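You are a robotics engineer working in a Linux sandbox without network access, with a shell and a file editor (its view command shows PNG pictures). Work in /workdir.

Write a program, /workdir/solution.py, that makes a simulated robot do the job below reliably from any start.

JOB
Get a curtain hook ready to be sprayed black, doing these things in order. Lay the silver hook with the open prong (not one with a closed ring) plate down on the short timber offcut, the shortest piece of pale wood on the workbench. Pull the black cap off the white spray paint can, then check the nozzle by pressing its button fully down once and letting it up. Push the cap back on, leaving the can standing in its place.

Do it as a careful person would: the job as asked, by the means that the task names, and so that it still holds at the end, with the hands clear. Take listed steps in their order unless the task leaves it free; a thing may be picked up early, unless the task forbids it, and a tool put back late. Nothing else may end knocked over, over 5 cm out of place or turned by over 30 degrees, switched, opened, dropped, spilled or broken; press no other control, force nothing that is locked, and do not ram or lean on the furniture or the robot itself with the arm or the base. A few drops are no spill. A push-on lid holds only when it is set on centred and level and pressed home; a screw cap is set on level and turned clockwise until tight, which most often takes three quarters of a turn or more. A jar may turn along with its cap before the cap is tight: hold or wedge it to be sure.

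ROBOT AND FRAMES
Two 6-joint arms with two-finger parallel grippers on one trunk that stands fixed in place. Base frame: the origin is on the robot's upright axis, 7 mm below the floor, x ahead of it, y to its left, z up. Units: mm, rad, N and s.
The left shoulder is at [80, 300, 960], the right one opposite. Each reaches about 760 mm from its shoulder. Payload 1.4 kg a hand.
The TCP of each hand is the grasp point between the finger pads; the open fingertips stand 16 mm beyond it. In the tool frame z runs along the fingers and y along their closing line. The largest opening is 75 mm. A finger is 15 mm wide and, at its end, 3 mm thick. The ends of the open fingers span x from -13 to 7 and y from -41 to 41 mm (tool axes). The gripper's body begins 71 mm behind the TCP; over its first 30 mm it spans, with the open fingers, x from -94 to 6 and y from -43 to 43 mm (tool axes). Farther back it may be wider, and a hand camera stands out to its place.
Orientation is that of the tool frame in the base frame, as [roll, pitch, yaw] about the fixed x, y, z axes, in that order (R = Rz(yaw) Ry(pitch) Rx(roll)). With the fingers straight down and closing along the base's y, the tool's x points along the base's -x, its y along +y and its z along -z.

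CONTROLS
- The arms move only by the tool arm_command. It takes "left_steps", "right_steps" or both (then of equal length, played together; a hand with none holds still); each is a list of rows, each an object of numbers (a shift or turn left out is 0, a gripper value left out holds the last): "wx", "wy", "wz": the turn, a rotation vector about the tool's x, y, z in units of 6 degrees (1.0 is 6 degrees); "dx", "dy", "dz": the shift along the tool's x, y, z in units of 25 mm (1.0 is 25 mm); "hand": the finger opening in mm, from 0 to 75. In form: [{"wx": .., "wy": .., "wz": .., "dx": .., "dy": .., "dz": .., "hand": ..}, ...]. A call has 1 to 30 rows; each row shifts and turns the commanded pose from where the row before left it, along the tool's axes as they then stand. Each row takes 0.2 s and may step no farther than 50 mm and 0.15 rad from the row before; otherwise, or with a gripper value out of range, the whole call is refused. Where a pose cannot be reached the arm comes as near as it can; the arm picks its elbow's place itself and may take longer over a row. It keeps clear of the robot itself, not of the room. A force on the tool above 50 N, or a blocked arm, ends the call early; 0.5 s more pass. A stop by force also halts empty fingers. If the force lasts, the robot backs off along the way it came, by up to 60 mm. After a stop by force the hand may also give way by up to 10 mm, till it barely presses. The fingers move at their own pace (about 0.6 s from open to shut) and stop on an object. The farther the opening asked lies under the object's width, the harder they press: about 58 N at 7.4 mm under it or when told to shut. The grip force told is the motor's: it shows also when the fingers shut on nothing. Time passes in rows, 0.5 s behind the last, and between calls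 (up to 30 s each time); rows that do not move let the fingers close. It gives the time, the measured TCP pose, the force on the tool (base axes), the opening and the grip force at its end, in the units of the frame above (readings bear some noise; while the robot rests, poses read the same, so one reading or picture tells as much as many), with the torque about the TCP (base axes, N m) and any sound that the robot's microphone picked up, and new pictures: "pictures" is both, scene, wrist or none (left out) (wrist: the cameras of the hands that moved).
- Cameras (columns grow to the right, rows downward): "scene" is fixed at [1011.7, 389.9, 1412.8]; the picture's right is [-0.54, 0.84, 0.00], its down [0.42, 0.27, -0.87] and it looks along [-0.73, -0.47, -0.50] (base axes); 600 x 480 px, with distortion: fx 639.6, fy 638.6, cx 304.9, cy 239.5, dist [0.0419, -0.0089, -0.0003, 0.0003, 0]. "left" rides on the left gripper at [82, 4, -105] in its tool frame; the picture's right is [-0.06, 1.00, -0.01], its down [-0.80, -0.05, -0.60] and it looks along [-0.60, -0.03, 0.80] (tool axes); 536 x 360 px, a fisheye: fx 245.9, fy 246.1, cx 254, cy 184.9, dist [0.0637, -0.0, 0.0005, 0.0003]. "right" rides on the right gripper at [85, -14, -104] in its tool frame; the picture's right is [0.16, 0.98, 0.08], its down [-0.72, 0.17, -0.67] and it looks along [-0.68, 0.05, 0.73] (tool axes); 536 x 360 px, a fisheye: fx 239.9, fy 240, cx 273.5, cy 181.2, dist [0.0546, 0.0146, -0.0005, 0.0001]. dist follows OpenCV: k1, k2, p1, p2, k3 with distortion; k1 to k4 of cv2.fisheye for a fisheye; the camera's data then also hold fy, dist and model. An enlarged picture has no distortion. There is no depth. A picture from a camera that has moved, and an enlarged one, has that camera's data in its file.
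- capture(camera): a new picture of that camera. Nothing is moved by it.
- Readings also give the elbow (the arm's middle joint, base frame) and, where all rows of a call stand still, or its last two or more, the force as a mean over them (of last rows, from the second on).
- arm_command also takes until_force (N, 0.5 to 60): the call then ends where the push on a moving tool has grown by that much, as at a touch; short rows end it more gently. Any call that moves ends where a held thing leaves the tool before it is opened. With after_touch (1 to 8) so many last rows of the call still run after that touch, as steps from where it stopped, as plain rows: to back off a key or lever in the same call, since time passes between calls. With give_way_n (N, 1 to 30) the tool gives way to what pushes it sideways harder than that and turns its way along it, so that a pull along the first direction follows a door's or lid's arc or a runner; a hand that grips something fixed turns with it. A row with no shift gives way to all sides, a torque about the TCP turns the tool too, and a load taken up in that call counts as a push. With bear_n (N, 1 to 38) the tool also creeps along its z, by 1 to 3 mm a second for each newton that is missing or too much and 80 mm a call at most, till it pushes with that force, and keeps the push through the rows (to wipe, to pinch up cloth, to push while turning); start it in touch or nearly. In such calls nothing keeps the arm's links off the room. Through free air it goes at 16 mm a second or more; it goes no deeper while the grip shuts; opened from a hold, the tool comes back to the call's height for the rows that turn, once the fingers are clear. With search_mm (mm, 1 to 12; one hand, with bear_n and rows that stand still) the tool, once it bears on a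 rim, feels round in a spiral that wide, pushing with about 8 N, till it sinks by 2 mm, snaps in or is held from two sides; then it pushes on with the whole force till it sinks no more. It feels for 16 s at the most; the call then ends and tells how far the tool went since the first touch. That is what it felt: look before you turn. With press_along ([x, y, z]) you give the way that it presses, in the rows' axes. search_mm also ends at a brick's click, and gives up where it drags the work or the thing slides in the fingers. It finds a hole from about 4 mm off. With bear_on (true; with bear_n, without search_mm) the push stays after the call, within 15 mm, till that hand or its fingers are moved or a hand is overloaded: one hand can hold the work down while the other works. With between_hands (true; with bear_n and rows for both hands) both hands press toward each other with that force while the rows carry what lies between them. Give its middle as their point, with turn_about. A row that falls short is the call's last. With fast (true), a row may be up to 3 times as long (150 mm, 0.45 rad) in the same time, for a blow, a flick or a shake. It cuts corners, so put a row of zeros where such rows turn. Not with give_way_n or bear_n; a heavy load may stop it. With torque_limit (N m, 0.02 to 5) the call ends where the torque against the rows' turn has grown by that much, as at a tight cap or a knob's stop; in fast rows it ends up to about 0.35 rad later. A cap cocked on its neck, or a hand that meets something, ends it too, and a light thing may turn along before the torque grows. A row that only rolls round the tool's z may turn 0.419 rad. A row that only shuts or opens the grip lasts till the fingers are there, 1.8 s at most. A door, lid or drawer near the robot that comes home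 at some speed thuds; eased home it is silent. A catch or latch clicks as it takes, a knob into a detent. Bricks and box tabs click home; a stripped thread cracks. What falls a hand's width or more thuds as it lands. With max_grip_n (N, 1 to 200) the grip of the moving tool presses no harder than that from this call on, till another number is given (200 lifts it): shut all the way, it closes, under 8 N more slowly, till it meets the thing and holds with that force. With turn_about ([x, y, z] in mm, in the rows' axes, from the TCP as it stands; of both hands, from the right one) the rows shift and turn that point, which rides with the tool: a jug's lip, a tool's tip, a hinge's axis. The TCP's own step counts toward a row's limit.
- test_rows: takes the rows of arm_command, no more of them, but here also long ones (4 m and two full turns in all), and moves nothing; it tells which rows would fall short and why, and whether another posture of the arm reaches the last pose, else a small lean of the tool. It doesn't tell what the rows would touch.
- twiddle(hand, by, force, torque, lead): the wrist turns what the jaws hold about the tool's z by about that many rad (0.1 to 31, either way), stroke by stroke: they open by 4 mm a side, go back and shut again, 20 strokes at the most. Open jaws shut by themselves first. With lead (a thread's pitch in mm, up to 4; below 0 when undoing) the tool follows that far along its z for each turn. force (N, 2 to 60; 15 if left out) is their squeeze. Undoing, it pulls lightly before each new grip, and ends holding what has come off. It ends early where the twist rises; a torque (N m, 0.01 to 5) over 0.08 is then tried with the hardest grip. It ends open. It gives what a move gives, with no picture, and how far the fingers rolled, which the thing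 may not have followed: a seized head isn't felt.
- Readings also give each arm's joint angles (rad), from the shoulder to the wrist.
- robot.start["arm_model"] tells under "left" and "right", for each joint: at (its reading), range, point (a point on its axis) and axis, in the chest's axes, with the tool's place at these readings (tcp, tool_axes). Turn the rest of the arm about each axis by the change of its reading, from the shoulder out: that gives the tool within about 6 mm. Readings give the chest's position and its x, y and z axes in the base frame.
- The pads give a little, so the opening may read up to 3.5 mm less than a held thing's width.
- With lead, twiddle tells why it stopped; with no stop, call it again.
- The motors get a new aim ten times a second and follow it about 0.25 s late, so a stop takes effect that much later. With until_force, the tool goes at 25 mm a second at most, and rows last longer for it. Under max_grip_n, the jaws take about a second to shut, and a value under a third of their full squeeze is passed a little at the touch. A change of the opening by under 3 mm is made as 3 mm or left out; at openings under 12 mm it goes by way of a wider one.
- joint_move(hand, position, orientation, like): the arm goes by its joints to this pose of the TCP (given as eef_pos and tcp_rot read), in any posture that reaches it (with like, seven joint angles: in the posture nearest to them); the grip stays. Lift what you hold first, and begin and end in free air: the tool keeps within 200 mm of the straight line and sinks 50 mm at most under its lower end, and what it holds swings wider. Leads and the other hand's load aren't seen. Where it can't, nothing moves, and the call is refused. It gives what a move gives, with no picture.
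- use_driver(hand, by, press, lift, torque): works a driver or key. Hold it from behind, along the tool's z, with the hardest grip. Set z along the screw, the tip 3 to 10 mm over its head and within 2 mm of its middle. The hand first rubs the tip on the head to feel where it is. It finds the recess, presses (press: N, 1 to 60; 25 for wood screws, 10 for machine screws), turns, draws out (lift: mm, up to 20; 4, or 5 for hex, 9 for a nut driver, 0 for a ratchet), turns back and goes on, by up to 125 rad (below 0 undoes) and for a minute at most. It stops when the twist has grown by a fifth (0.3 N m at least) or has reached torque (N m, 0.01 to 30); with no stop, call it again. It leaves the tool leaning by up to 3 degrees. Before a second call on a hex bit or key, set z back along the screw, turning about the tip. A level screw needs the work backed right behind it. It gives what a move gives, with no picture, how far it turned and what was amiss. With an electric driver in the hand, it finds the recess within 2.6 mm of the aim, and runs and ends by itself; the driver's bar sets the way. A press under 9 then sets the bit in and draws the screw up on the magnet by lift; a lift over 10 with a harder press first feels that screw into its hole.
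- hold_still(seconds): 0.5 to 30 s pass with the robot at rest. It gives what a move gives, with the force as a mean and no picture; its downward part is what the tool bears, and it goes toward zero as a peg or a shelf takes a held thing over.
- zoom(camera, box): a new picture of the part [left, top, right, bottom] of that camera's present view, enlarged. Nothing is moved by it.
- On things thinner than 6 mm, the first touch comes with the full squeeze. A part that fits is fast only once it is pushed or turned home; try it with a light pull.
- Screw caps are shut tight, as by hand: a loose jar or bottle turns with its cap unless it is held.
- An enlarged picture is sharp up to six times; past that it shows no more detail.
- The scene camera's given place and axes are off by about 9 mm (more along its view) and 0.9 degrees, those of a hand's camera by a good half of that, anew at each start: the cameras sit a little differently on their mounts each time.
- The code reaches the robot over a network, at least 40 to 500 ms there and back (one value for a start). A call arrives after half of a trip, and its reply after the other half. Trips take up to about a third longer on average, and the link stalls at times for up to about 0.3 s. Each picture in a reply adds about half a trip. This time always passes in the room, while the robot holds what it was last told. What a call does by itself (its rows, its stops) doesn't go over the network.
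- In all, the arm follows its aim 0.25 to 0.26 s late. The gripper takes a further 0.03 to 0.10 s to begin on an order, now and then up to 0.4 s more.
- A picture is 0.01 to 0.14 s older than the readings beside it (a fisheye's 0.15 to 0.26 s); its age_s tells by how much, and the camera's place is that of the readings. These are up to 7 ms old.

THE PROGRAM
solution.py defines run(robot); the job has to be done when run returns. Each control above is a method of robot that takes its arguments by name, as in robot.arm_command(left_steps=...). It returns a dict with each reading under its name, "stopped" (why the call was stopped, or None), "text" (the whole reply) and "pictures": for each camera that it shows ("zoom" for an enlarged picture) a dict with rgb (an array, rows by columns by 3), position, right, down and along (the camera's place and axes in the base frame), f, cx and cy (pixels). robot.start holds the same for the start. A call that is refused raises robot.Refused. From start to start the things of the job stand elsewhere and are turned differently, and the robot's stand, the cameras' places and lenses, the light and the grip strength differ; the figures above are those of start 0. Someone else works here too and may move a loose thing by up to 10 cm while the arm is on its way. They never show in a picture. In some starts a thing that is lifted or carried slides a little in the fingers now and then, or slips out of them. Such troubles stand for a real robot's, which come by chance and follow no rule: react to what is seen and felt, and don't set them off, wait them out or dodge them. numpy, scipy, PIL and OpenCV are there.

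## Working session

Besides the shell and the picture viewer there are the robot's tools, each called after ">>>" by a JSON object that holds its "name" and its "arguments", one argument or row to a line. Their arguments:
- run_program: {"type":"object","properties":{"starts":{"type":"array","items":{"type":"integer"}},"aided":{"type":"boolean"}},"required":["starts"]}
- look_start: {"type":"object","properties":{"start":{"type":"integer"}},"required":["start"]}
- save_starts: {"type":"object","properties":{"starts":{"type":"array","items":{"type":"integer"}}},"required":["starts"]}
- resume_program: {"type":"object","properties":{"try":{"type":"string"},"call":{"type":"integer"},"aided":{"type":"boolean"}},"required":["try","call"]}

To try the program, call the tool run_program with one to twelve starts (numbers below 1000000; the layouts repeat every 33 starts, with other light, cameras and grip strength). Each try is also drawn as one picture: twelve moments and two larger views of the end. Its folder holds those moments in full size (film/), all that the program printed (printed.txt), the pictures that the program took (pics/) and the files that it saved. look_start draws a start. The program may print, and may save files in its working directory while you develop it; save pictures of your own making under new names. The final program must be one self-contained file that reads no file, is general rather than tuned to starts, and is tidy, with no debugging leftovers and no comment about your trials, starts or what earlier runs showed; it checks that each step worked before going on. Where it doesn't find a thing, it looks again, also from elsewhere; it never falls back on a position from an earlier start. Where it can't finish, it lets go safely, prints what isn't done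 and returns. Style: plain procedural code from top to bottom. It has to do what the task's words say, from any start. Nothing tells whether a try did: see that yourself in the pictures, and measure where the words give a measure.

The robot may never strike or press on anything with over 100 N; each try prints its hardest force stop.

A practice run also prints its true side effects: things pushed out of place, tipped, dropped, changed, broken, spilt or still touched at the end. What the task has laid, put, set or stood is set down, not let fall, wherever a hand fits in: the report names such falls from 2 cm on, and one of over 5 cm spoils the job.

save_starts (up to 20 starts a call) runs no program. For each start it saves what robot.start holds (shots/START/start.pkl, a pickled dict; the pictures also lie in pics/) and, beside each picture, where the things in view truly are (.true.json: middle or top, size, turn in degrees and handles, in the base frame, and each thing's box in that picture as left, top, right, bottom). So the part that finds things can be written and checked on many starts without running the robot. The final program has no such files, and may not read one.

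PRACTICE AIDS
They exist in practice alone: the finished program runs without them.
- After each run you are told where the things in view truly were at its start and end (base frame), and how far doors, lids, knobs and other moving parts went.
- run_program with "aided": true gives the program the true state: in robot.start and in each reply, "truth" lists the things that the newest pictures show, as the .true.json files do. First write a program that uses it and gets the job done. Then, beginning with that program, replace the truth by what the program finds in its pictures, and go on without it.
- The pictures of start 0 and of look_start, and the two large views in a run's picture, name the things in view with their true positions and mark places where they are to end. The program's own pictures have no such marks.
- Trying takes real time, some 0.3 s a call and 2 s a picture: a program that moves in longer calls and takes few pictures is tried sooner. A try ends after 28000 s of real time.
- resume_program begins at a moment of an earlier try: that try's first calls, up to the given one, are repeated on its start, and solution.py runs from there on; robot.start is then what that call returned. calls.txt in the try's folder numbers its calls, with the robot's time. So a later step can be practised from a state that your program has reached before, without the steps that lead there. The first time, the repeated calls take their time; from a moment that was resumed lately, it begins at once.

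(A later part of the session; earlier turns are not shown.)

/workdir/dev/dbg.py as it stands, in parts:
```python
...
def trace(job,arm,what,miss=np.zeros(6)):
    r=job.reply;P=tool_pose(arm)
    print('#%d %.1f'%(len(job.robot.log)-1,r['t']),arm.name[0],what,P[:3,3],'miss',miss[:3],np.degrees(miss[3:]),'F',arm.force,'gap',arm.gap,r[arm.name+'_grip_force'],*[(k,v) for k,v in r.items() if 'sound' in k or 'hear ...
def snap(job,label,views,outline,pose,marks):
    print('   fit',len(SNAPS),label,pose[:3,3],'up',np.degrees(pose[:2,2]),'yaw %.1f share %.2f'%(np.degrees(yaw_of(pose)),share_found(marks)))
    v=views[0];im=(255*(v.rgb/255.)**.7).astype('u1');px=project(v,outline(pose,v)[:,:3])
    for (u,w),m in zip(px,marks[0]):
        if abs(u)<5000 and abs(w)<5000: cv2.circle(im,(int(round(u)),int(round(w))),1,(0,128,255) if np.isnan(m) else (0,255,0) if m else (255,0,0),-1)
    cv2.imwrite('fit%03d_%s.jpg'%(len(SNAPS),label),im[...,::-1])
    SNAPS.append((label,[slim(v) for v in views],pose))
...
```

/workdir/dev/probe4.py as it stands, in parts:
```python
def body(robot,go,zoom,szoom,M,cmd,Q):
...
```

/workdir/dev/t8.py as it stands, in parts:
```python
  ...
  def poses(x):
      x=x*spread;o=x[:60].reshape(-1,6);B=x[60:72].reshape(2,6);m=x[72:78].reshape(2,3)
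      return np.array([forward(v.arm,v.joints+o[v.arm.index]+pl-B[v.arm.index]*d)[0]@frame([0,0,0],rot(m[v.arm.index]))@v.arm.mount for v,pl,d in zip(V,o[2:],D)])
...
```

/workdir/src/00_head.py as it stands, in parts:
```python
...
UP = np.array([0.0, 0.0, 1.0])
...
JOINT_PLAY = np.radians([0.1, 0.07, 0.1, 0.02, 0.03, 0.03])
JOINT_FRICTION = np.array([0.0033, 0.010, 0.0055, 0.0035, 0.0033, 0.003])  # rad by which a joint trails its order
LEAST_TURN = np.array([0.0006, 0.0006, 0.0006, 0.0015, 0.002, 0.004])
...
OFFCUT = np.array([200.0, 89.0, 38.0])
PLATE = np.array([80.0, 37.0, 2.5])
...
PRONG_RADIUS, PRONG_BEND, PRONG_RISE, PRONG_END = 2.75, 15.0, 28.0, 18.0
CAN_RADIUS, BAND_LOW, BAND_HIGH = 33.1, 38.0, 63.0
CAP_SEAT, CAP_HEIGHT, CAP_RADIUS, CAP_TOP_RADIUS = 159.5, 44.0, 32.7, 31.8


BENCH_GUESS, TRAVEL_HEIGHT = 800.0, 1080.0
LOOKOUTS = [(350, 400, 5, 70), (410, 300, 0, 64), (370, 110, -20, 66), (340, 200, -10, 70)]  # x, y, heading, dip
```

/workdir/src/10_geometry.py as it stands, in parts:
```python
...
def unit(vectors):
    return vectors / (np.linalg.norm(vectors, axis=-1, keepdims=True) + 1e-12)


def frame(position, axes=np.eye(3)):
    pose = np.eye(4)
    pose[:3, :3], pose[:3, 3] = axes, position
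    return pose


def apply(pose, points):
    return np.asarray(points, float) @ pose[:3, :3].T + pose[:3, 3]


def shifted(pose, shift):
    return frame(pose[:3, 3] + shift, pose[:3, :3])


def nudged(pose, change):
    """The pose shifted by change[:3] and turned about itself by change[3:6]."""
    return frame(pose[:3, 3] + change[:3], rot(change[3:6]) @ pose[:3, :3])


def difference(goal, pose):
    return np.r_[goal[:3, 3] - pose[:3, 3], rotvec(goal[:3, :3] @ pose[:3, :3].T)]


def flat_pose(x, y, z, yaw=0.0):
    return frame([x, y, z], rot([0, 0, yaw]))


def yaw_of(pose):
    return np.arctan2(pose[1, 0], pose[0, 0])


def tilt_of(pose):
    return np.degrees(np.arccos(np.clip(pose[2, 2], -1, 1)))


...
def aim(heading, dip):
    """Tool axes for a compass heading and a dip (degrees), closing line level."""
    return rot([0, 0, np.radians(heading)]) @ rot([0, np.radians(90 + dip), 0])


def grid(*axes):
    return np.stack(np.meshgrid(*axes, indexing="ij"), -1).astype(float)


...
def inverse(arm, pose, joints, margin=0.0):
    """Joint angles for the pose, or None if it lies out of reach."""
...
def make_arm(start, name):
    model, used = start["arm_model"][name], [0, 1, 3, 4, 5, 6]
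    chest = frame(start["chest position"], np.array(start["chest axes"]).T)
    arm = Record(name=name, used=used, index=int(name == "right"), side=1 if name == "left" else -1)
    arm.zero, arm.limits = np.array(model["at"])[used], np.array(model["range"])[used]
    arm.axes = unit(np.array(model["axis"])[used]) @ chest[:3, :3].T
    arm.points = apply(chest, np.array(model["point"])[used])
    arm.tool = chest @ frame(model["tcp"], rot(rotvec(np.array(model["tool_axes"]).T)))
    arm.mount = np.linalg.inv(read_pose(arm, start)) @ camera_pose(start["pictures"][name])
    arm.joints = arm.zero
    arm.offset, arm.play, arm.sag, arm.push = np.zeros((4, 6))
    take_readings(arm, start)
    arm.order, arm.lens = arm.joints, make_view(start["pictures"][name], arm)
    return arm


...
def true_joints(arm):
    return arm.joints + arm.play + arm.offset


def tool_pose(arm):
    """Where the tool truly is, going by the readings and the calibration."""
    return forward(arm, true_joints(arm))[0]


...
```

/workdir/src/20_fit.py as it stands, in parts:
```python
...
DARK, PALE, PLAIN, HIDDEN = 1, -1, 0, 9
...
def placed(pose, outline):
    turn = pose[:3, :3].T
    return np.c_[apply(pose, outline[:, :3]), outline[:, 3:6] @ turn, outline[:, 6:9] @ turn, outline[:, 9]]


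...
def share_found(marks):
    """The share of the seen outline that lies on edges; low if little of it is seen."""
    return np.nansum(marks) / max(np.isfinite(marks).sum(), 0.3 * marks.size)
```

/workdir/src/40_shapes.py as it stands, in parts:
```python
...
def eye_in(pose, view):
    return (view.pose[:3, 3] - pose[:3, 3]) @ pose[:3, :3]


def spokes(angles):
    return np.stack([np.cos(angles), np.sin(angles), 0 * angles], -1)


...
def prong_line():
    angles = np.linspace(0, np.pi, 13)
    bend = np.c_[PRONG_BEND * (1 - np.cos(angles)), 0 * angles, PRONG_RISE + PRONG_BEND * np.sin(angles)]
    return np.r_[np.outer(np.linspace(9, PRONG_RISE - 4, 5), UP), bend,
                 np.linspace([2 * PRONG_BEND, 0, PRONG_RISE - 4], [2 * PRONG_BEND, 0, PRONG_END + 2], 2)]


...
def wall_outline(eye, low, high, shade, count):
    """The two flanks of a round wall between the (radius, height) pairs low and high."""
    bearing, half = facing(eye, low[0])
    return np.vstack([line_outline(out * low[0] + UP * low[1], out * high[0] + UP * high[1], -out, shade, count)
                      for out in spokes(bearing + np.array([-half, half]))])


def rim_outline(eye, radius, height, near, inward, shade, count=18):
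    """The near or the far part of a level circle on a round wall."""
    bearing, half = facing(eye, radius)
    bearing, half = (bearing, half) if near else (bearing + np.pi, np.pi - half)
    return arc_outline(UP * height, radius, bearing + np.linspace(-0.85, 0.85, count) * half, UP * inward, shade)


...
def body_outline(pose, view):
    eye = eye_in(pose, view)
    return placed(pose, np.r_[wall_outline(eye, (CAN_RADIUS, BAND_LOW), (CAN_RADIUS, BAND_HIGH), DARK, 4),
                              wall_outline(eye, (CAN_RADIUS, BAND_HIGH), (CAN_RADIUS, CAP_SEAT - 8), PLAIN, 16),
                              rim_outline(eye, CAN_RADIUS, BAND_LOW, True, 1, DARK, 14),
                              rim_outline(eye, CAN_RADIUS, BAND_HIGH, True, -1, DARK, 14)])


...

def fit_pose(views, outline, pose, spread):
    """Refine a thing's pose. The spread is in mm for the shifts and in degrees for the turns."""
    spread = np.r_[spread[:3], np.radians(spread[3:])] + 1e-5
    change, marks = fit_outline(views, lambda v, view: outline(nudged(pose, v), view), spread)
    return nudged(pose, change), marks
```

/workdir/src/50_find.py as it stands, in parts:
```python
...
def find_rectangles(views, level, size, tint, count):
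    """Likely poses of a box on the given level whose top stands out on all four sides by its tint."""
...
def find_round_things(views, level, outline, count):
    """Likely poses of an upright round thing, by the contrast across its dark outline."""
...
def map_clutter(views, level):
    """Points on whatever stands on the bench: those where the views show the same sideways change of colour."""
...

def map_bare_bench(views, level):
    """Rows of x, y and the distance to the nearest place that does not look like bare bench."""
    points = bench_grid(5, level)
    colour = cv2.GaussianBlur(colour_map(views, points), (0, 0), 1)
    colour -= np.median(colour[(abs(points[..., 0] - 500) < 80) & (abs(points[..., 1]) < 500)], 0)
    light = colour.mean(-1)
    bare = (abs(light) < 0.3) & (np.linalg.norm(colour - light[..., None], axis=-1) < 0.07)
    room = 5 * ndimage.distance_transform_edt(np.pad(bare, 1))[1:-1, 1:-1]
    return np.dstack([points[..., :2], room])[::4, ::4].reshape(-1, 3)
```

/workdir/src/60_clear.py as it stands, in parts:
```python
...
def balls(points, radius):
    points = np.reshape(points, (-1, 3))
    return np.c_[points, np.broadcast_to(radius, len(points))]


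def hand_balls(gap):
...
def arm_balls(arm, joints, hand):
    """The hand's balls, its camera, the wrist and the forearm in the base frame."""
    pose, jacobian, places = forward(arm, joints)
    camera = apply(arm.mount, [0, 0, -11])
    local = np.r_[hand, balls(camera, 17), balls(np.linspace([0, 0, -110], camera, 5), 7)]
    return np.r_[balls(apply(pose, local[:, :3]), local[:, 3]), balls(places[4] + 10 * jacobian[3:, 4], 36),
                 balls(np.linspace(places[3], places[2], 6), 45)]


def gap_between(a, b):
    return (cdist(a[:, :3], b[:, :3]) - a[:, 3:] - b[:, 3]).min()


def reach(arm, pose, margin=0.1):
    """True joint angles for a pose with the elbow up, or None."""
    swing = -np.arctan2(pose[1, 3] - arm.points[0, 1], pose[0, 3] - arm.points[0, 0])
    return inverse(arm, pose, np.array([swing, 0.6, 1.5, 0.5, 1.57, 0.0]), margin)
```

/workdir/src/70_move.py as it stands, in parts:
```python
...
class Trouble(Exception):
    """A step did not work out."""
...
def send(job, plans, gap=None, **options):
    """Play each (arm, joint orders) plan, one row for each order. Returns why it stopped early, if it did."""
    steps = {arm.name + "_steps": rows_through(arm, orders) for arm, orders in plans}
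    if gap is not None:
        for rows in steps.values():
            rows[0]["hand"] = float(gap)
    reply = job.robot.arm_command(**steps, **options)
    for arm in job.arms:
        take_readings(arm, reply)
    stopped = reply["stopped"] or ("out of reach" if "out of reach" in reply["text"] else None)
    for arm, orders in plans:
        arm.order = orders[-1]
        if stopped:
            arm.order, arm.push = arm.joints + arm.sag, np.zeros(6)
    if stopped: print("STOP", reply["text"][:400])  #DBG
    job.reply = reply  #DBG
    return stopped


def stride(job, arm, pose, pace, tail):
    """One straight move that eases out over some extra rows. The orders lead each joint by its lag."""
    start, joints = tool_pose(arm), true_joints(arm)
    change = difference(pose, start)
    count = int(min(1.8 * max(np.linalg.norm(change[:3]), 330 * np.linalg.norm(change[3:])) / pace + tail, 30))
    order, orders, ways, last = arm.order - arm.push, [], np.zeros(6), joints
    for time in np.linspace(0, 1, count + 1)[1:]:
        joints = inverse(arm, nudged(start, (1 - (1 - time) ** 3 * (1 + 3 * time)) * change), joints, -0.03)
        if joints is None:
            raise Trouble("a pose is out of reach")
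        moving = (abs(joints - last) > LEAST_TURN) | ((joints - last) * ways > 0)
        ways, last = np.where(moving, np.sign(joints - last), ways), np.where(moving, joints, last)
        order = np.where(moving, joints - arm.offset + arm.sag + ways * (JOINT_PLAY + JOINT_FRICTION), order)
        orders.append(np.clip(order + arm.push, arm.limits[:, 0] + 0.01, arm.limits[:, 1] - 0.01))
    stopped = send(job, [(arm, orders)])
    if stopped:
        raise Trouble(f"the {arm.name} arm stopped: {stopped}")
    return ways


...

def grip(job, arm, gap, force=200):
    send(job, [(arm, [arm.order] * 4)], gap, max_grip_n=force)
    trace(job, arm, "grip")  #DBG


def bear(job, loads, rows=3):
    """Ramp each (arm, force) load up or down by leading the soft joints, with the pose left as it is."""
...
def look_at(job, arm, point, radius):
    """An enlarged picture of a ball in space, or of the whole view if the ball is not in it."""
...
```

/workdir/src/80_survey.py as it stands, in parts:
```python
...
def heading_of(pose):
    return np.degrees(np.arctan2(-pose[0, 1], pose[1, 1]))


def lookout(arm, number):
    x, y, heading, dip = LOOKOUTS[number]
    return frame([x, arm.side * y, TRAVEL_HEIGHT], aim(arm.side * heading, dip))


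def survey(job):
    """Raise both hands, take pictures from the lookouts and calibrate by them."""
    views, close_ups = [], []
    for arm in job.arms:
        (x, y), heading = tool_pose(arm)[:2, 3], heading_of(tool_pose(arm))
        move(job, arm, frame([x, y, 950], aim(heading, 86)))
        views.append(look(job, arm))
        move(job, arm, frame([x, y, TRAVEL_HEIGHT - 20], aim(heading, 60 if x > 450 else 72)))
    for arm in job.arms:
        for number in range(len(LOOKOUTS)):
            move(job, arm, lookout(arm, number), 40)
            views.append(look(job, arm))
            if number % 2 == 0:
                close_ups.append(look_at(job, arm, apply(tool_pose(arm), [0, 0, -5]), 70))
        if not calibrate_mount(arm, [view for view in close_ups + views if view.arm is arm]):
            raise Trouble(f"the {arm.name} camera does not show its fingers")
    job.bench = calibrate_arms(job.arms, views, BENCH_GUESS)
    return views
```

View /workdir/dev/m.png

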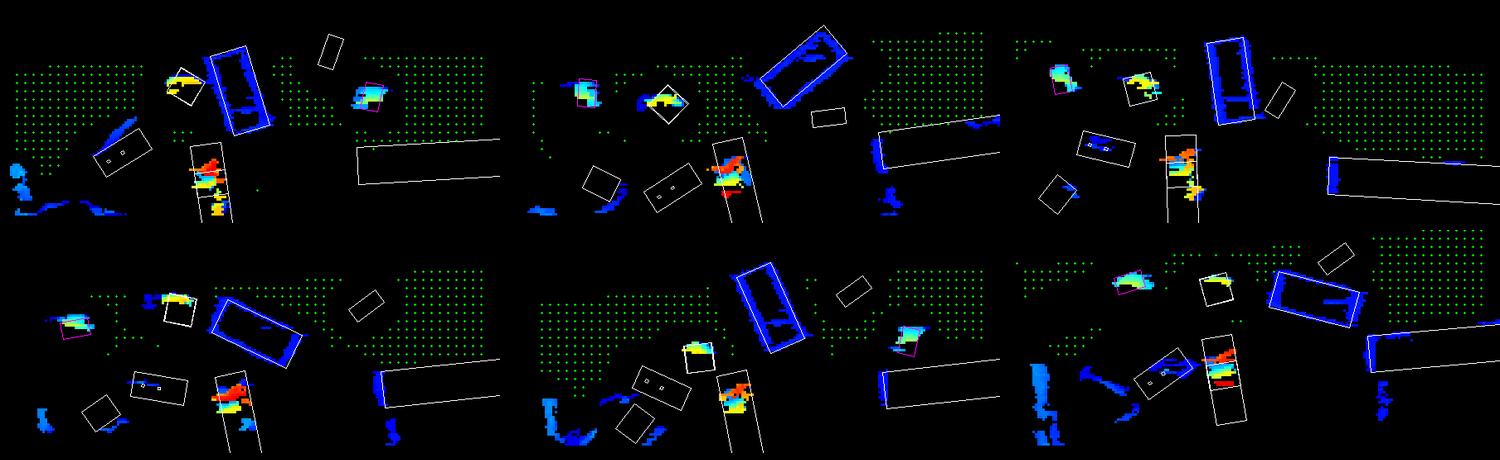

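```bash
cd /workdir
python3 - <<'E'
s=open('src/50_find.py').read()
open('dev/bare_bench.py','w').write(s[s.index("def map_bare_bench"):])
open('src/50_find.py','w').write(s[:s.index("\n\ndef map_bare_bench")])
s=open('src/00_head.py').read()
s=s.replace("CAP_SEAT, CAP_HEIGHT","LABEL_TOP, DOME_FOOT, DOME_TOP = 153.0, (31.0, 162.0), (17.5, 174.0)\nBUTTON_RADIUS, BUTTON_FOOT, BUTTON_TOP, BUTTON_TRAVEL = 7.3, 184.0, 195.0, 4.0\nCAP_SEAT, CAP_HEIGHT")
s=s.replace("\nBENCH_GUESS","\nFINGERTIP = np.array([6.0, 0.0, 16.0])\nGRAIN = 6.0  # radius of the balls that stand for obstacles\nBENCH_GUESS")
open('src/00_head.py','w').write(s)
s=open('src/40_shapes.py').read()
s=s.replace('''def fit_pose(''','''def bare_can_outline(pose, view):
    eye = eye_in(pose, view)
    top = np.r_[wall_outline(eye, DOME_FOOT, DOME_TOP, PLAIN, 6),
                wall_outline(eye, (BUTTON_RADIUS, BUTTON_FOOT), (BUTTON_RADIUS, BUTTON_TOP - 5), PLAIN, 3),
                rim_outline(eye, CAN_RADIUS, LABEL_TOP, True, 1, PLAIN, 14)]
    return np.r_[body_outline(pose, view), placed(pose, top)]


def fit_pose(''')
s+='''

def box_points(size):
    inner = np.maximum(size - [2 * GRAIN, 2 * GRAIN, GRAIN], 0)
    return grid(*[np.linspace(0, side, int(side / 10) + 2) for side in inner]).reshape(-1, 3) - inner * [0.5, 0.5, 0]


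def drum_points(radius, height):
    ring = (radius - GRAIN) * spokes(np.arange(16) * np.pi / 8)
    return np.vstack([ring + UP * z for z in np.linspace(GRAIN, height - GRAIN, int(height / 10))])


def make_things():
    """Each thing's outline, the points that fill it, and the ball (middle, radius) to look at."""
    def thing(name, outline, points, height, radius):
        return Record(name=name, outline=outline, points=points, middle=UP * height, radius=radius, pose=None)
    return dict(offcut=thing("offcut", offcut_outline, box_points(OFFCUT), 38, 135),
                hook=thing("hook", hook_outline, np.r_[box_points(PLATE), prong_line()], 15, 65),
                can=thing("can", capped_can_outline, drum_points(CAN_RADIUS, CAP_SEAT + CAP_HEIGHT), 120, 105),
                cap=thing("cap", cap_outline, drum_points(CAP_RADIUS, CAP_HEIGHT), 15, 60))
'''
open('src/40_shapes.py','w').write(s)
s=open('src/10_geometry.py').read()
s=s.replace("    arm.joints = arm.zero\n","    arm.joints, arm.held, arm.hold = arm.zero, None, None\n")
open('src/10_geometry.py','w').write(s)
s=open('src/60_clear.py').read()
s=s.replace("    return np.r_[balls(apply(pose","    if arm.held:\n        local = np.r_[local, balls(apply(arm.hold, arm.held.points), GRAIN)]\n    return np.r_[balls(apply(pose")
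s+='''

def strain(joints):
    """How awkward a posture is (stretched elbow, sharply bent wrist), in mm of clearance that it is worth."""
    return 25 * max(0.8 - joints[2], 0) + 15 * max(abs(joints[4] - 1.57) - 0.7, 0) + 30 * max(abs(joints[3]) - 1.25, 0)


def room_around(job, *left_out):
    """What an arm has to keep clear of; the arms and things that are named are left out."""
    held = [arm.held for arm in job.arms]
    things = [thing for thing in (job.offcut, job.hook, job.can, job.cap)
              if thing.pose is not None and not any(thing is other for other in held + list(left_out))]
    arms = [arm_balls(arm, true_joints(arm), hand_balls(arm.gap)) for arm in job.arms
            if not any(arm is other for other in left_out)]
    points = np.vstack([job.clutter] + [apply(thing.pose, thing.points) for thing in things])
    return Record(tree=cKDTree(points), arms=arms, bench=job.bench)


def clearance(room, body):
    bulky = body[body[:, 3] > GRAIN]
    gaps = room.tree.query(body[:, :3], distance_upper_bound=100)[0] - body[:, 3] - GRAIN
    return min([gaps.min(), (bulky[:, 2] - bulky[:, 3]).min() - room.bench] + [gap_between(body, a) for a in room.arms])


def rank_choices(room, arm, gap, choices):
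    """The choices whose poses can all be reached, best first by their clearance, posture and own cost."""
    hand, ranked = hand_balls(gap), []
    for choice in choices:
        postures = []
        for pose in choice.poses:
            postures.append(reach(arm, pose))
            if postures[-1] is None:
                break
        else:
            choice.bodies = [arm_balls(arm, joints, hand) for joints in postures]
            choice.clear = min(clearance(room, body) for body in choice.bodies)
            choice.cost += max(strain(joints) for joints in postures) + crowding(choice.clear)
            if choice.clear > 0:
                ranked.append(choice)
    if not ranked:
        raise Trouble(f"the {arm.name} hand has no clear way to reach")
    return sorted(ranked, key=lambda choice: choice.cost)


def crowding(clear):
    return np.maximum(32 - clear, 0) ** 2 / 25
'''
s=s.replace("    return inverse(arm, pose, np.array([swing, 0.6, 1.5, 0.5, 1.57, 0.0]), margin)","    return inverse(arm, pose, np.array([swing, 0.6, 1.5, 0.5, 1.57, 0.0]), margin * np.array([1, 1, 3, 1, 1, 1]))").replace("margin=0.1)","margin=0.12)")
open('src/60_clear.py','w').write(s)

s=open('src/70_move.py').read()
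a=s.index("def stride");b=s.index("def grip")
s=s[:a]+'''def easing(length, pace):
    """Shares of a way, one for each row: a soft start and a softer end."""
    time = np.linspace(0, 1, int(1.8 * length / pace) + 5)[1:]
    return 1 - (1 - time) ** 3 * (1 + 3 * time)


def follow(job, arm, path):
    """Go through true joint angles. The orders lead each joint by its sag, play and friction."""
    order, orders, ways, last = arm.order - arm.push, [], np.zeros(6), true_joints(arm)
    for joints in path:
        moving = (abs(joints - last) > LEAST_TURN) | ((joints - last) * ways > 0)
        ways, last = np.where(moving, np.sign(joints - last), ways), np.where(moving, joints, last)
        order = np.where(moving, joints - arm.offset + arm.sag + ways * (JOINT_PLAY + JOINT_FRICTION), order)
        orders.append(np.clip(order + arm.push, arm.limits[:, 0] + 0.01, arm.limits[:, 1] - 0.01))
    for first in range(0, len(orders), 30):
        send(job, [(arm, orders[first:first + 30])])
    return ways


def move(job, arm, pose, pace=20, within=None):
    """Go straight to a pose at up to pace mm a row; if told, close in on it till it is within so many mm."""
    for _ in range(5):
        start, path = tool_pose(arm), [true_joints(arm)]
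        change = difference(pose, start)
        for share in easing(max(np.linalg.norm(change[:3]), 330 * np.linalg.norm(change[3:])), pace):
            path.append(inverse(arm, nudged(start, share * change), path[-1], -0.03))
            if path[-1] is None:
                raise Trouble(f"a pose is out of the {arm.name} arm's reach")
        ways = follow(job, arm, path[1:])
        miss = difference(pose, tool_pose(arm))
        trace(job, arm, "move", miss)  #DBG
        if not within:
            break
        arm.sag += 0.3 * abs(ways) * np.clip(arm.order - arm.joints - arm.sag - ways * JOINT_FRICTION, -0.03, 0.03)
        if np.linalg.norm(miss * [1, 1, 0.5, 40, 40, 40]) < within:
            break


def raised(arm, joints, height):
    """The posture with the shoulder swung up till the whole hand is above the height."""
    joints, hand = joints.copy(), hand_balls(arm.gap)
    while arm_balls(arm, joints, hand)[:-6, 2].min() < height and joints[1] > -0.9:
        joints[1] -= 0.04
    return joints


def travel(job, arm, pose, lowest=0):
    """Swing by the joints to a pose in free air, over whatever stands in the way."""
    start, goal = true_joints(arm), reach(arm, pose, 0.02)
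    if goal is None:
        raise Trouble(f"a pose is out of the {arm.name} arm's reach")
    room, hand, routes = room_around(job, arm), hand_balls(arm.gap), []
    for height in range(lowest, 330, 65):
        stops = [start, raised(arm, start, job.bench + height), raised(arm, goal, job.bench + height), goal]
        legs = [(a, b, abs(b - a) @ [550, 550, 400, 300, 300, 300]) for a, b in zip(stops, stops[1:]) if (a != b).any()]
        clear = np.array([clearance(room, arm_balls(arm, joints, hand))
                          for a, b, length in legs for joints in np.linspace(a, b, int(length / 30) + 2)])
        routes.append((crowding(clear - 10).sum() + height / 30, clear.min(), legs))
    _, clear, legs = min(routes, key=lambda route: route[0])
    print("   travel clear %.0f legs %d" % (clear, len(legs)))  #DBG
    follow(job, arm, [a + share * (b - a) for a, b, length in legs for share in easing(length, 38)])
    trace(job, arm, "travel", difference(pose, tool_pose(arm)))  #DBG


'''+s[b:]
s=s.replace(" Returns why it stopped early, if it did.","").replace("    job.reply = reply  #DBG\n    return stopped\n","    job.reply = reply  #DBG\n    if stopped:\n        raise Trouble(f\"an arm stopped: {stopped}\")\n    return reply.get(\"heard\") or \"\"\n")
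open('src/70_move.py','w').write(s)

s=open('src/80_survey.py').read()
s=s.replace("    return views\n","    return views\n")
s+='''

def see(job, arm, thing, spread, least=0.5):
    """Look closely at a thing and correct its pose, which is known within the spread (mm and degrees)."""
    if arm.held is thing:
        thing.pose = tool_pose(arm) @ arm.hold
    view = look_at(job, arm, apply(thing.pose, thing.middle), thing.radius)
    pose, marks = fit_pose([view], thing.outline, thing.pose, spread)
    snap(job, thing.name, [view], thing.outline, pose, marks)  #DBG
    if share_found(marks) < least:
        raise Trouble(f"the {thing.name} is not where it should be")
    thing.pose = pose
    if arm.held is thing:
        arm.hold = np.linalg.inv(tool_pose(arm)) @ pose
    return pose


def best_fit(views, outline, guesses, spread, least):
    fits = [fit_pose(views, outline, guess, spread) for guess in guesses]
    print("   best_fit", outline.__name__, [round(share_found(marks), 2) for _, marks in fits])  #DBG
    fits = [(share_found(marks), pose) for pose, marks in fits if share_found(marks) > least]
    return max(fits, key=lambda fit: fit[0])[1] if fits else None


def find_hook(job, views):
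    """Look closely at each grey plate, and return the pose of the one that carries the open prong."""
    plates = find_rectangles(views, job.bench, PLATE, [-1, 0, 1], 8)
    plates += [plate for plate in find_rectangles(views, job.bench + OFFCUT[2], PLATE, [-1.3, -0.3, 0.7], 4)
               if overhang(job, plate) < 45]
    for plate in plates:
        view = look_at(job, job.left, apply(plate, job.hook.middle), job.hook.radius + 10)
        plate = best_fit([view], plate_outline, [plate], [4, 4, 2, 0.3, 0.3, 4], 0.5)
        for turn in (0, np.pi) if plate is not None else ():
            pose, marks = fit_pose([view], hook_outline, plate @ flat_pose(0, 0, 0, turn), [1, 1, 2, 0.5, 0.5, 1])
            prong = marks[:, -2 * len(prong_line()):]
            snap(job, "prong%d" % (100 * share_found(prong)), [view], hook_outline, pose, marks)  #DBG
            if min(share_found(marks), share_found(prong)) > 0.62:
                return pose
    return None


def overhang(job, hook):
    """How far the hook's plate juts out over the offcut's edges; below zero if it lies within them."""
    corners = apply(np.linalg.inv(job.offcut.pose) @ hook, grid([-0.5, 0.5], [-0.5, 0.5], [0]).reshape(-1, 3) * PLATE)
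    return (abs(corners) - OFFCUT / 2)[:, :2].max()


def note_clutter(job, views):
    """Map the other things on the bench as columns of points."""
    points = map_clutter(views, job.bench)
    for thing in (job.offcut, job.hook, job.can, job.cap):
        if thing.pose is not None:
            points = points[cKDTree(apply(thing.pose, thing.points)).query(points)[0] > 35]
    tall = points[points[:, 2] > job.bench + 215]
    tops = np.unique(np.round(np.r_[points + 5 * UP, tall - [25, 0, 0]] / 10), axis=0) * 10
    columns = (tops[:, None] - np.outer(range(0, 310, 10), UP)).reshape(-1, 3)
    job.clutter = np.unique(columns[columns[:, 2] > job.bench], axis=0)


def find_things(job, views):
    job.offcut.pose = best_fit(views, offcut_outline, find_rectangles(views, job.bench, OFFCUT, [1, 1, 1], 2),
                               [5, 5, 1, 0.3, 0.3, 3], 0.5)
    job.can.pose = best_fit(views, job.can.outline, find_round_things(views, job.bench, job.can.outline, 3),
                            [5, 5, 1, 0.3, 0.3, 0], 0.55)
    if job.offcut.pose is None or job.can.pose is None:
        raise Trouble("the offcut or the can is not to be seen")
    job.hook.pose = find_hook(job, views)
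    note_clutter(job, views)
    if job.hook.pose is None:
        raise Trouble("the open hook is not to be seen")
'''
open('src/80_survey.py','w').write(s)
E
cat > src/90_job.py <<'E'


# ---------------------------------------------------------------- handling

def levelled(pose):
    return flat_pose(*pose[:3, 3], yaw_of(pose))


def option(goal, way, cost=0.0, **more):
    """A goal pose, reached in a straight line from goal + way."""
    return Record(goal=goal, way=way, cost=cost, poses=[goal, shifted(goal, way / 2), shifted(goal, way)], **more)


def close_in(job, arm, thing, choice, turn=0.0, least=0.5):
    """Bring the tool to the choice's goal, which goes with the thing, looking anew after each step."""
    travel(job, arm, shifted(choice.goal, choice.way))
    local = np.linalg.inv(levelled(thing.pose)) @ choice.goal
    for doubt, share in ((7, 1), (2.5, 0.6), (2, 0.25), (2, 0)):
        thing.pose = levelled(thing.pose)
        pose = see(job, arm, thing, [doubt, doubt, doubt / 2, 0.5, 0.5, turn], least)
        goal = frame(apply(pose, local[:3, 3]), (levelled(pose) @ local)[:3, :3])
        move(job, arm, shifted(goal, share * choice.way), 12, 1.5)
    see(job, arm, thing, [2, 2, 1, 0.3, 0.3, turn], least)


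def take(job, arm, thing, width):
    grip(job, arm, 0)
    if abs(arm.gap - width) > 4.5:
        raise Trouble(f"the fingers missed the {thing.name}")
    arm.held, arm.hold = thing, np.linalg.inv(tool_pose(arm)) @ thing.pose


def let_go(job, arm, gap, way):
    grip(job, arm, gap)
    arm.held = None
    move(job, arm, shifted(tool_pose(arm), way), 12)


def set_down(job, arm, goal):
    """Lower the held thing till it rests on something."""
    move(job, arm, shifted(goal, 10 * UP), 12, 2.5)
    for depth in (3, 8, 13, 18):
        move(job, arm, shifted(goal, -depth * UP), 8)
        if tool_pose(arm)[2, 3] > goal[2, 3] - depth + 4.5:
            move(job, arm, shifted(tool_pose(arm), -UP), 8)
            arm.held.pose = tool_pose(arm) @ arm.hold
            return
    raise Trouble(f"the {arm.held.name} does not come to rest")


# ---------------------------------------------------------------- the hook

def hook_grasps():
    """Grasps of the prong in the hook's own axes: by its flat sides, or across its bend."""
    grasps = []
    for dip in (80, 70, 60, 50, 42):
        for heading in (0, 90, 180, 270):
            axes, across = aim(heading, dip), heading % 180 > 0
            place = [PRONG_BEND, 0, 24] if across else np.array([PRONG_BEND, 0, 41]) + 6 * axes[:, 2] + 4 * axes[:, 0]
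            grasps.append(Record(local=frame(place, axes), cost=4 * across + abs(dip - 68) / 6,
                                 width=2 * PRONG_RADIUS + across * 2 * PRONG_BEND, opening=60 if across else 36))
    return grasps


def hook_places(job, hold):
    """Ways to set the hook on the offcut: well inside its edges, and toward the end away from the can."""
    places = []
    for along in (-35, 0, 35):
        for yaw in np.radians(range(0, 360, 20)):
            local = flat_pose(along, 0, OFFCUT[2], yaw)
            hook = levelled(job.offcut.pose) @ local
            near = max(230 - np.linalg.norm(hook[:2, 3] - job.can.pose[:2, 3]), 0)
            cost = 0.5 * max(overhang(job, hook) + 20, 0) + abs(along) / 20 + near / 8
            places.append(option(hook @ np.linalg.inv(hold), 45 * UP, cost, local=local))
    return places


def pick_hook(job):
    arm, hook, plans = job.left, job.hook, []
    rooms = room_around(job, arm, hook), room_around(job, arm, hook, job.offcut)
    for grasp in hook_grasps():
        goal = levelled(hook.pose) @ grasp.local
        try:
            pick = rank_choices(rooms[0], arm, grasp.opening, [option(goal, 30 * (UP - goal[:3, 2]), grasp.cost)])[0]
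            place = rank_choices(rooms[1], arm, grasp.opening, hook_places(job, np.linalg.inv(grasp.local)))[0]
            plans.append((pick.cost + place.cost, pick, grasp))
        except Trouble:
            continue
    if not plans:
        raise Trouble("the hook cannot be reached")
    _, pick, grasp = min(plans, key=lambda plan: plan[0])
    tell("pick", pick)  #DBG
    grip(job, arm, grasp.opening)
    close_in(job, arm, hook, pick, 2)
    take(job, arm, hook, grasp.width)
    move(job, arm, shifted(tool_pose(arm), pick.way), 12)
    see(job, arm, hook, [2, 2, 2, 3, 3, 3])


def place_hook(job):
    arm, hook = job.left, job.hook
    opening = min(arm.gap + 28, 75)
    place = rank_choices(room_around(job, arm, job.offcut), arm, opening, hook_places(job, arm.hold))[0]
    tell("place", place)  #DBG
    travel(job, arm, shifted(place.goal, place.way))
    see(job, arm, job.offcut, [6, 6, 3, 0.5, 0.5, 2], 0.45)
    see(job, arm, hook, [2, 2, 2, 3, 3, 3])
    set_down(job, arm, levelled(job.offcut.pose) @ place.local @ np.linalg.inv(arm.hold))
    let_go(job, arm, opening, 30 * (UP - tool_pose(arm)[:3, 2]))
    see(job, arm, hook, [4, 4, 2, 1, 1, 4])


def hook_is_laid(job):
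    height = job.hook.pose[2, 3] - job.offcut.pose[2, 3] - OFFCUT[2]
    return not job.left.held and abs(height) < 8 and tilt_of(job.hook.pose) < 6 and overhang(job, job.hook.pose) < 0


# ---------------------------------------------------------------- the can

def beside(base, heading, dip, height, short=0.0):
    """A grasp of an upright round thing, with the TCP so many mm short of its axis."""
    return frame(base[:3, 3] + UP * height - short * spokes(np.radians(heading)), aim(heading, dip))


def plan_pull(job):
    """A hold on the can for the left hand and one on its cap for the right, clear of each other."""
    can, room = job.can.pose, room_around(job, job.left, job.right, job.can, job.cap)
    holds = [option(beside(can, heading, dip, height, 3), 40 * UP - 62 * spokes(np.radians(heading)))
             for heading in range(-100, 11, 10) for dip in (5, 12) for height in (95, 105, 115, 125)]
    pulls = [option(beside(can, heading, dip, CAP_SEAT + 27), -55 * aim(heading, dip)[:, 2], abs(dip - 65) / 8)
             for heading in range(-30, 91, 10) for dip in (30, 40, 50, 60, 70)]
    for pull in pulls:
        pull.poses.append(shifted(pull.goal, 50 * UP))
    holds, pulls = rank_choices(room, job.left, 75, holds), rank_choices(room, job.right, 75, pulls)
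    pairs = [(hold.cost + pull.cost + crowding(gap_between(hold.bodies[0], pull.bodies[0])), hold, pull)
             for hold in holds for pull in pulls]
    return min(pairs, key=lambda pair: pair[0])[1:]


def pull_cap(job):
    left, right, can, cap = job.left, job.right, job.can, job.cap
    hold, pull = plan_pull(job)
    tell("hold", hold); tell("pull %.0f" % gap_between(hold.bodies[0], pull.bodies[0]), pull)  #DBG
    cap.pose = shifted(can.pose, CAP_SEAT * UP)
    grip(job, left, 75)
    close_in(job, left, can, hold)
    take(job, left, can, 2 * CAN_RADIUS)
    close_in(job, right, cap, pull, least=0.4)
    take(job, right, cap, 2 * CAP_RADIUS)
    apart = tool_pose(right)[2, 3] - tool_pose(left)[2, 3]
    for force in range(3, 32, 2):
        bear(job, [(left, -(force + 3) * UP), (right, force * (UP + 0.1 * unit(pull.way * [1, 1, 0])))])
        trace(job, left, "pull %d" % force); trace(job, right, "pull")  #DBG
        if tool_pose(right)[2, 3] - tool_pose(left)[2, 3] > apart + 15:
            break
    print("popped at", force)  #DBG
    right.push, can.outline = np.zeros(6), bare_can_outline
    bear(job, [(left, 0 * UP)])
    over = shifted(cap.pose @ np.linalg.inv(right.hold), 50 * UP)
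    move(job, right, over, 12)
    see(job, right, cap, [2, 2, 2, 3, 3, 0], 0.4)
    let_go(job, left, 75, hold.way)


def press_button(job):
    left, right, can = job.left, job.right, job.can
    travel(job, right, frame([can.pose[0, 3] - 40, can.pose[1, 3] - 170, job.bench + 250], aim(heading_of(tool_pose(right)), 40)))
    top = apply(can.pose, BUTTON_TOP * UP)
    choices = [option(frame(top + 4 * UP - aim(heading, dip) @ FINGERTIP, aim(heading, dip)),
                      15 * UP - 35 * spokes(np.radians(heading)), abs(dip - 45) / 5)
               for heading in range(-80, -9, 5) for dip in (4, 8, 15, 25, 35, 45)]
    for choice in choices:
        choice.cost += abs(heading_of(choice.goal) - np.degrees(np.arctan2(*(top - left.points[0])[1::-1]))) / 5
    press = rank_choices(room_around(job, left, can), left, 0, choices)[0]
    tell("press", press)  #DBG
    grip(job, left, 0)
    close_in(job, left, can, press, least=0.4)
    for force in range(2, 34, 3):
        bear(job, [(left, -force * UP)])
        pose = see(job, left, can, [2, 2, 2, 0.5, 0.5, 0], 0.3)
        trace(job, left, "press %d" % force); print("   tip", apply(np.linalg.inv(pose) @ tool_pose(left), FINGERTIP), job.robot.truth.get("spray button", {}).get("now"))  #DBG
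    bear(job, [(left, 0 * UP)])
    move(job, left, shifted(tool_pose(left), 2.5 * press.way), 12)


def refit_cap(job):
    right, can, cap = job.right, job.can, job.cap
    choices = [option(levelled(can.pose) @ flat_pose(0, 0, CAP_SEAT, yaw) @ np.linalg.inv(right.hold), 48 * UP)
               for yaw in np.radians(range(0, 360, 10))]
    for choice in choices:
        choice.cost += abs(heading_of(choice.goal) - np.degrees(np.arctan2(*(can.pose[:3, 3] - right.points[0])[1::-1]))) / 10
    fit = rank_choices(room_around(job, right, can), right, 75, choices)[0]
    tell("refit", fit)  #DBG
    travel(job, right, shifted(fit.goal, fit.way))
    for doubt, height in ((7, 45), (3, 28), (2, 14), (2, 6), (2, 0)):
        see(job, right, cap, [2, 2, 2, 2, 2, 0], 0.3)
        can.pose = levelled(can.pose)
        see(job, right, can, [doubt, doubt, doubt / 2, 0.4, 0.4, 0], 0.2)
        print("   rel", cap.pose[:3, 3] - apply(can.pose, CAP_SEAT * UP), [(t["centre"], t["tilt"]) for t in map(job.robot.truth.get, ("spray paint can", "spray can cap")) if t])  #DBG
        move(job, right, flat_pose(*apply(can.pose, (CAP_SEAT + height) * UP), yaw_of(cap.pose)) @ np.linalg.inv(right.hold), 10, 1.2 if height else None)
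    for force in range(3, 38, 3):
        heard = bear(job, [(right, -force * UP)])
        see(job, right, cap, [2, 2, 2, 2, 2, 0], 0.3)
        trace(job, right, "push %d" % force); print("   ", [(t["centre"], t["tilt"]) for t in map(job.robot.truth.get, ("spray paint can", "spray can cap")) if t])  #DBG
        if heard:
            print("heard", heard, force)
            break
    bear(job, [(right, 0 * UP)])
    let_go(job, right, 75, -55 * tool_pose(right)[:3, 2])


def run(robot):
    left, right = make_arm(robot.start, "left"), make_arm(robot.start, "right")
    job = Record(robot=robot, left=left, right=right, arms=[left, right], **make_things())
    find_things(job, survey(job))
    travel(job, right, lookout(right, 0))
    pick_hook(job)
    place_hook(job)
    print("hook laid", hook_is_laid(job))
    pull_cap(job)
    press_button(job)
    refit_cap(job)
E
cat >> dev/dbg.py <<'E'
def tell(what,c):
    print('   plan',what,c.goal[:3,3],'heading %.0f dip %.0f clear %.0f cost %.0f'%(heading_of(c.goal),np.degrees(np.arcsin(-c.goal[2,2])),c.clear,c.cost))
E
dev/build.sh
```

```text
(no output)
```

>>> {"name": "run_program", "arguments": {
  "starts": [31,12],
  "aided": true
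}}

```text
start 31: the program crashed; ended at 268 s after 130 calls; force stops 0; side effects: spray can was pushed out of place; spray can/cap is still touched; spray can is still touched; spray can was moved or tipped; picture: runs/010_start31/film.png
truly, at the start (base frame, mm): open hook middle [577.0, 197.0, 833.0], turned 150.0 degrees; timber offcut middle [540.0, 37.0, 829.0], turned 123.0 degrees; spray paint can middle [531.0, -137.0, 899.0], turned 102.0 degrees; glue bottle middle [555.0, -324.0, 897.0], turned 49.0 degrees; spray can cap middle [531.0, -137.0, 993.0], turned 102.0 degrees; pilot bit middle [684.0, -259.0, 867.0], turned -77.0 degrees; bit block middle [684.0, -259.0, 827.0], turned -77.0 degrees; long driver bit middle [694.0, -298.0, 857.0], turned -77.0 degrees; ring hook middle [734.0, 166.0, 820.0], turned -99.0 degrees; wood screw middle [657.0, -41.0, 813.0], turned -33.0 degrees; hook ring middle [756.0, 163.0, 815.0], turned to -7.0 degrees (shut -7.0, open 187.0); drill battery middle [760.0, -122.0, 839.0], turned -89.0 degrees; ring hook middle [747.0, 72.0, 820.0], turned -71.0 degrees; blue cordless drill middle [771.0, -122.0, 976.0], turned -89.0 degrees; drill battery middle [798.0, -452.0, 839.0], turned -131.0 degrees; wood screw middle [729.0, -32.0, 813.0], turned 168.0 degrees
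truly, at the end (base frame, mm): open hook middle [519.0, 68.0, 871.0], turned 123.0 degrees; timber offcut middle [540.0, 37.0, 829.0], turned 123.0 degrees; spray paint can middle [438.0, -41.0, 899.0], turned 97.0 degrees; spray button middle [438.0, -41.0, 999.0], slid to -0.0 (shut 0.0, open 4.0); spray can cap middle [490.0, -310.0, 1054.0], turned 102.0 degrees; glue bottle middle [555.0, -324.0, 897.0], turned 49.0 degrees; wood screw middle [657.0, -41.0, 813.0], turned -33.0 degrees; pilot bit middle [684.0, -259.0, 867.0], turned -77.0 degrees; wood screw middle [729.0, -32.0, 813.0], turned 168.0 degrees; bit block middle [684.0, -259.0, 827.0], turned -77.0 degrees; drill battery middle [760.0, -122.0, 839.0], turned -89.0 degrees; blue cordless drill middle [771.0, -122.0, 976.0], turned -89.0 degrees; long driver bit middle [694.0, -298.0, 857.0], turned -77.0 degrees; blue drill direction switch middle [785.0, -127.0, 1007.0], slid to 5.0 (shut -5.0, open 5.0); blue drill lamp switch middle [802.0, -115.0, 891.0], slid to 0.0 (shut 0.0, open 13.0); ring hook middle [747.0, 72.0, 820.0], turned -71.0 degrees
truly, parts that move: hook ring turns from -7 (shut) to 187 (open) degrees: -7 at the start, -7 to -7 on the way, -7 at the end; blue drill direction switch slides from -5 (shut) to 5 (open) mm: 5 at the start, 5 to 5 on the way, 5 at the end; blue drill lamp switch slides from 0 (shut) to 13 (open) mm: 0 at the start, 0 to 0 on the way, 0 at the end; blue drill speed switch slides from 0 (shut) to 13 (open) mm: 0 at the start, 0 to 0 on the way, 0 at the end; blue drill trigger slides from 0 (shut) to 9 (open) mm: -0 at the start, -0 to -0 on the way, -0 at the end; hook ring turns from -7 (shut) to 187 (open) degrees: -7 at the start, -7 to -7 on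 the way, -7 at the end; hook ring turns from -7 (shut) to 187 (open) degrees: -7 at the start, -7 to -7 on the way, -7 at the end; hook ring turns from -7 (shut) to 187 (open) degrees: -7 at the start, -7 to -7 on the way, -7 at the end
Traceback (most recent call last):
  File "solution.py", line 1259, in run
    pickle.dump((tap.log,SNAPS),open('log.pkl','wb'));print('cpu %.0f calls %d'%(time.process_time()-t0,len(tap.log)));sys.stdout.close();sys.stdout=out
    ~~~~~~~~~~~^^^^^^^^^^^^^^^^^^^^^^^^^^^^^^^^^^^^^^
_pickle.PicklingError: Can't pickle <function hook_outline at 0x7fa945015120>: import of module '<run_path>' failed

start 12: the program crashed; ended at 169 s after 81 calls; force stops 0; side effects: spray can is still touched; picture: runs/010_start12/film.png
truly, at the start (base frame, mm): open hook middle [583.0, 76.0, 823.0], turned -31.0 degrees; timber offcut middle [537.0, -43.0, 819.0], turned -172.0 degrees; spray paint can middle [556.0, -262.0, 889.0], turned 14.0 degrees; spray can cap middle [556.0, -262.0, 983.0], turned 14.0 degrees; glue bottle middle [533.0, -452.0, 887.0], turned -170.0 degrees; long driver bit middle [691.0, -383.0, 847.0], turned -104.0 degrees; pilot bit middle [701.0, -344.0, 857.0], turned -104.0 degrees; bit block middle [701.0, -344.0, 817.0], turned -104.0 degrees; ring hook middle [741.0, 128.0, 810.0], turned -90.0 degrees; drill battery middle [763.0, -161.0, 830.0], turned -88.0 degrees; wood screw middle [724.0, -76.0, 803.0], turned 43.0 degrees; hook ring middle [764.0, 128.0, 806.0], turned to -7.0 degrees (shut -7.0, open 187.0); blue cordless drill middle [774.0, -161.0, 967.0], turned -88.0 degrees; blue drill direction switch middle [788.0, -165.0, 997.0], slid to 5.0 (shut -5.0, open 5.0);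 blue drill lamp switch middle [805.0, -153.0, 881.0], slid to 0.0 (shut 0.0, open 13.0); two-by-four middle [782.0, 493.0, 819.0], turned -93.0 degrees
truly, at the end (base frame, mm): open hook middle [537.0, -46.0, 861.0], turned 8.0 degrees; timber offcut middle [537.0, -43.0, 819.0], turned -172.0 degrees; spray paint can middle [556.0, -262.0, 889.0], turned 14.0 degrees; spray can cap middle [556.0, -262.0, 983.0], turned 14.0 degrees; pilot bit middle [701.0, -344.0, 857.0], turned -104.0 degrees; bit block middle [701.0, -344.0, 817.0], turned -104.0 degrees; long driver bit middle [691.0, -383.0, 847.0], turned -104.0 degrees; glue bottle middle [533.0, -452.0, 887.0], turned -170.0 degrees; drill battery middle [763.0, -161.0, 830.0], turned -88.0 degrees; blue cordless drill middle [774.0, -161.0, 967.0], turned -88.0 degrees; blue drill direction switch middle [788.0, -165.0, 997.0], slid to 5.0 (shut -5.0, open 5.0); blue drill speed switch middle [781.0, -161.0, 1076.0], slid to 0.0 (shut 0.0, open 13.0); blue drill lamp switch middle [805.0, -153.0, 881.0], slid to 0.0 (shut 0.0, open 13.0); wood screw middle [724.0, -76.0, 803.0], turned 43.0 degrees; blue drill trigger middle [810.0, -160.0, 975.0], slid to -0.0 (shut 0.0, open 9.0); wood screw middle [763.0, -35.0, 803.0], turned 132.0 degrees
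truly, parts that move: hook ring turns from -7 (shut) to 187 (open) degrees: -7 at the start, -7 to -7 on the way, -7 at the end; blue drill direction switch slides from -5 (shut) to 5 (open) mm: 5 at the start, 5 to 5 on the way, 5 at the end; blue drill lamp switch slides from 0 (shut) to 13 (open) mm: 0 at the start, 0 to 0 on the way, 0 at the end; blue drill trigger slides from 0 (shut) to 9 (open) mm: -0 at the start, -0 to -0 on the way, -0 at the end; blue drill speed switch slides from 0 (shut) to 13 (open) mm: 0 at the start, 0 to 0 on the way, 0 at the end; hook ring turns from -7 (shut) to 187 (open) degrees: -7 at the start, -7 to -7 on the way, -7 at the end; hook ring turns from -7 (shut) to 187 (open) degrees: -7 at the start, -7 to -7 on the way, -7 at the end; hook ring turns from -7 (shut) to 187 (open) degrees: -7 at the start, -7 to -7 on the way, -7 at the end
Traceback (most recent call last):
  File "solution.py", line 1259, in run
    pickle.dump((tap.log,SNAPS),open('log.pkl','wb'));print('cpu %.0f calls %d'%(time.process_time()-t0,len(tap.log)));sys.stdout.close();sys.stdout=out
    ~~~~~~~~~~~^^^^^^^^^^^^^^^^^^^^^^^^^^^^^^^^^^^^^^
_pickle.PicklingError: Can't pickle <function hook_outline at 0x7f7badcc5120>: import of module '<run_path>' failed
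```

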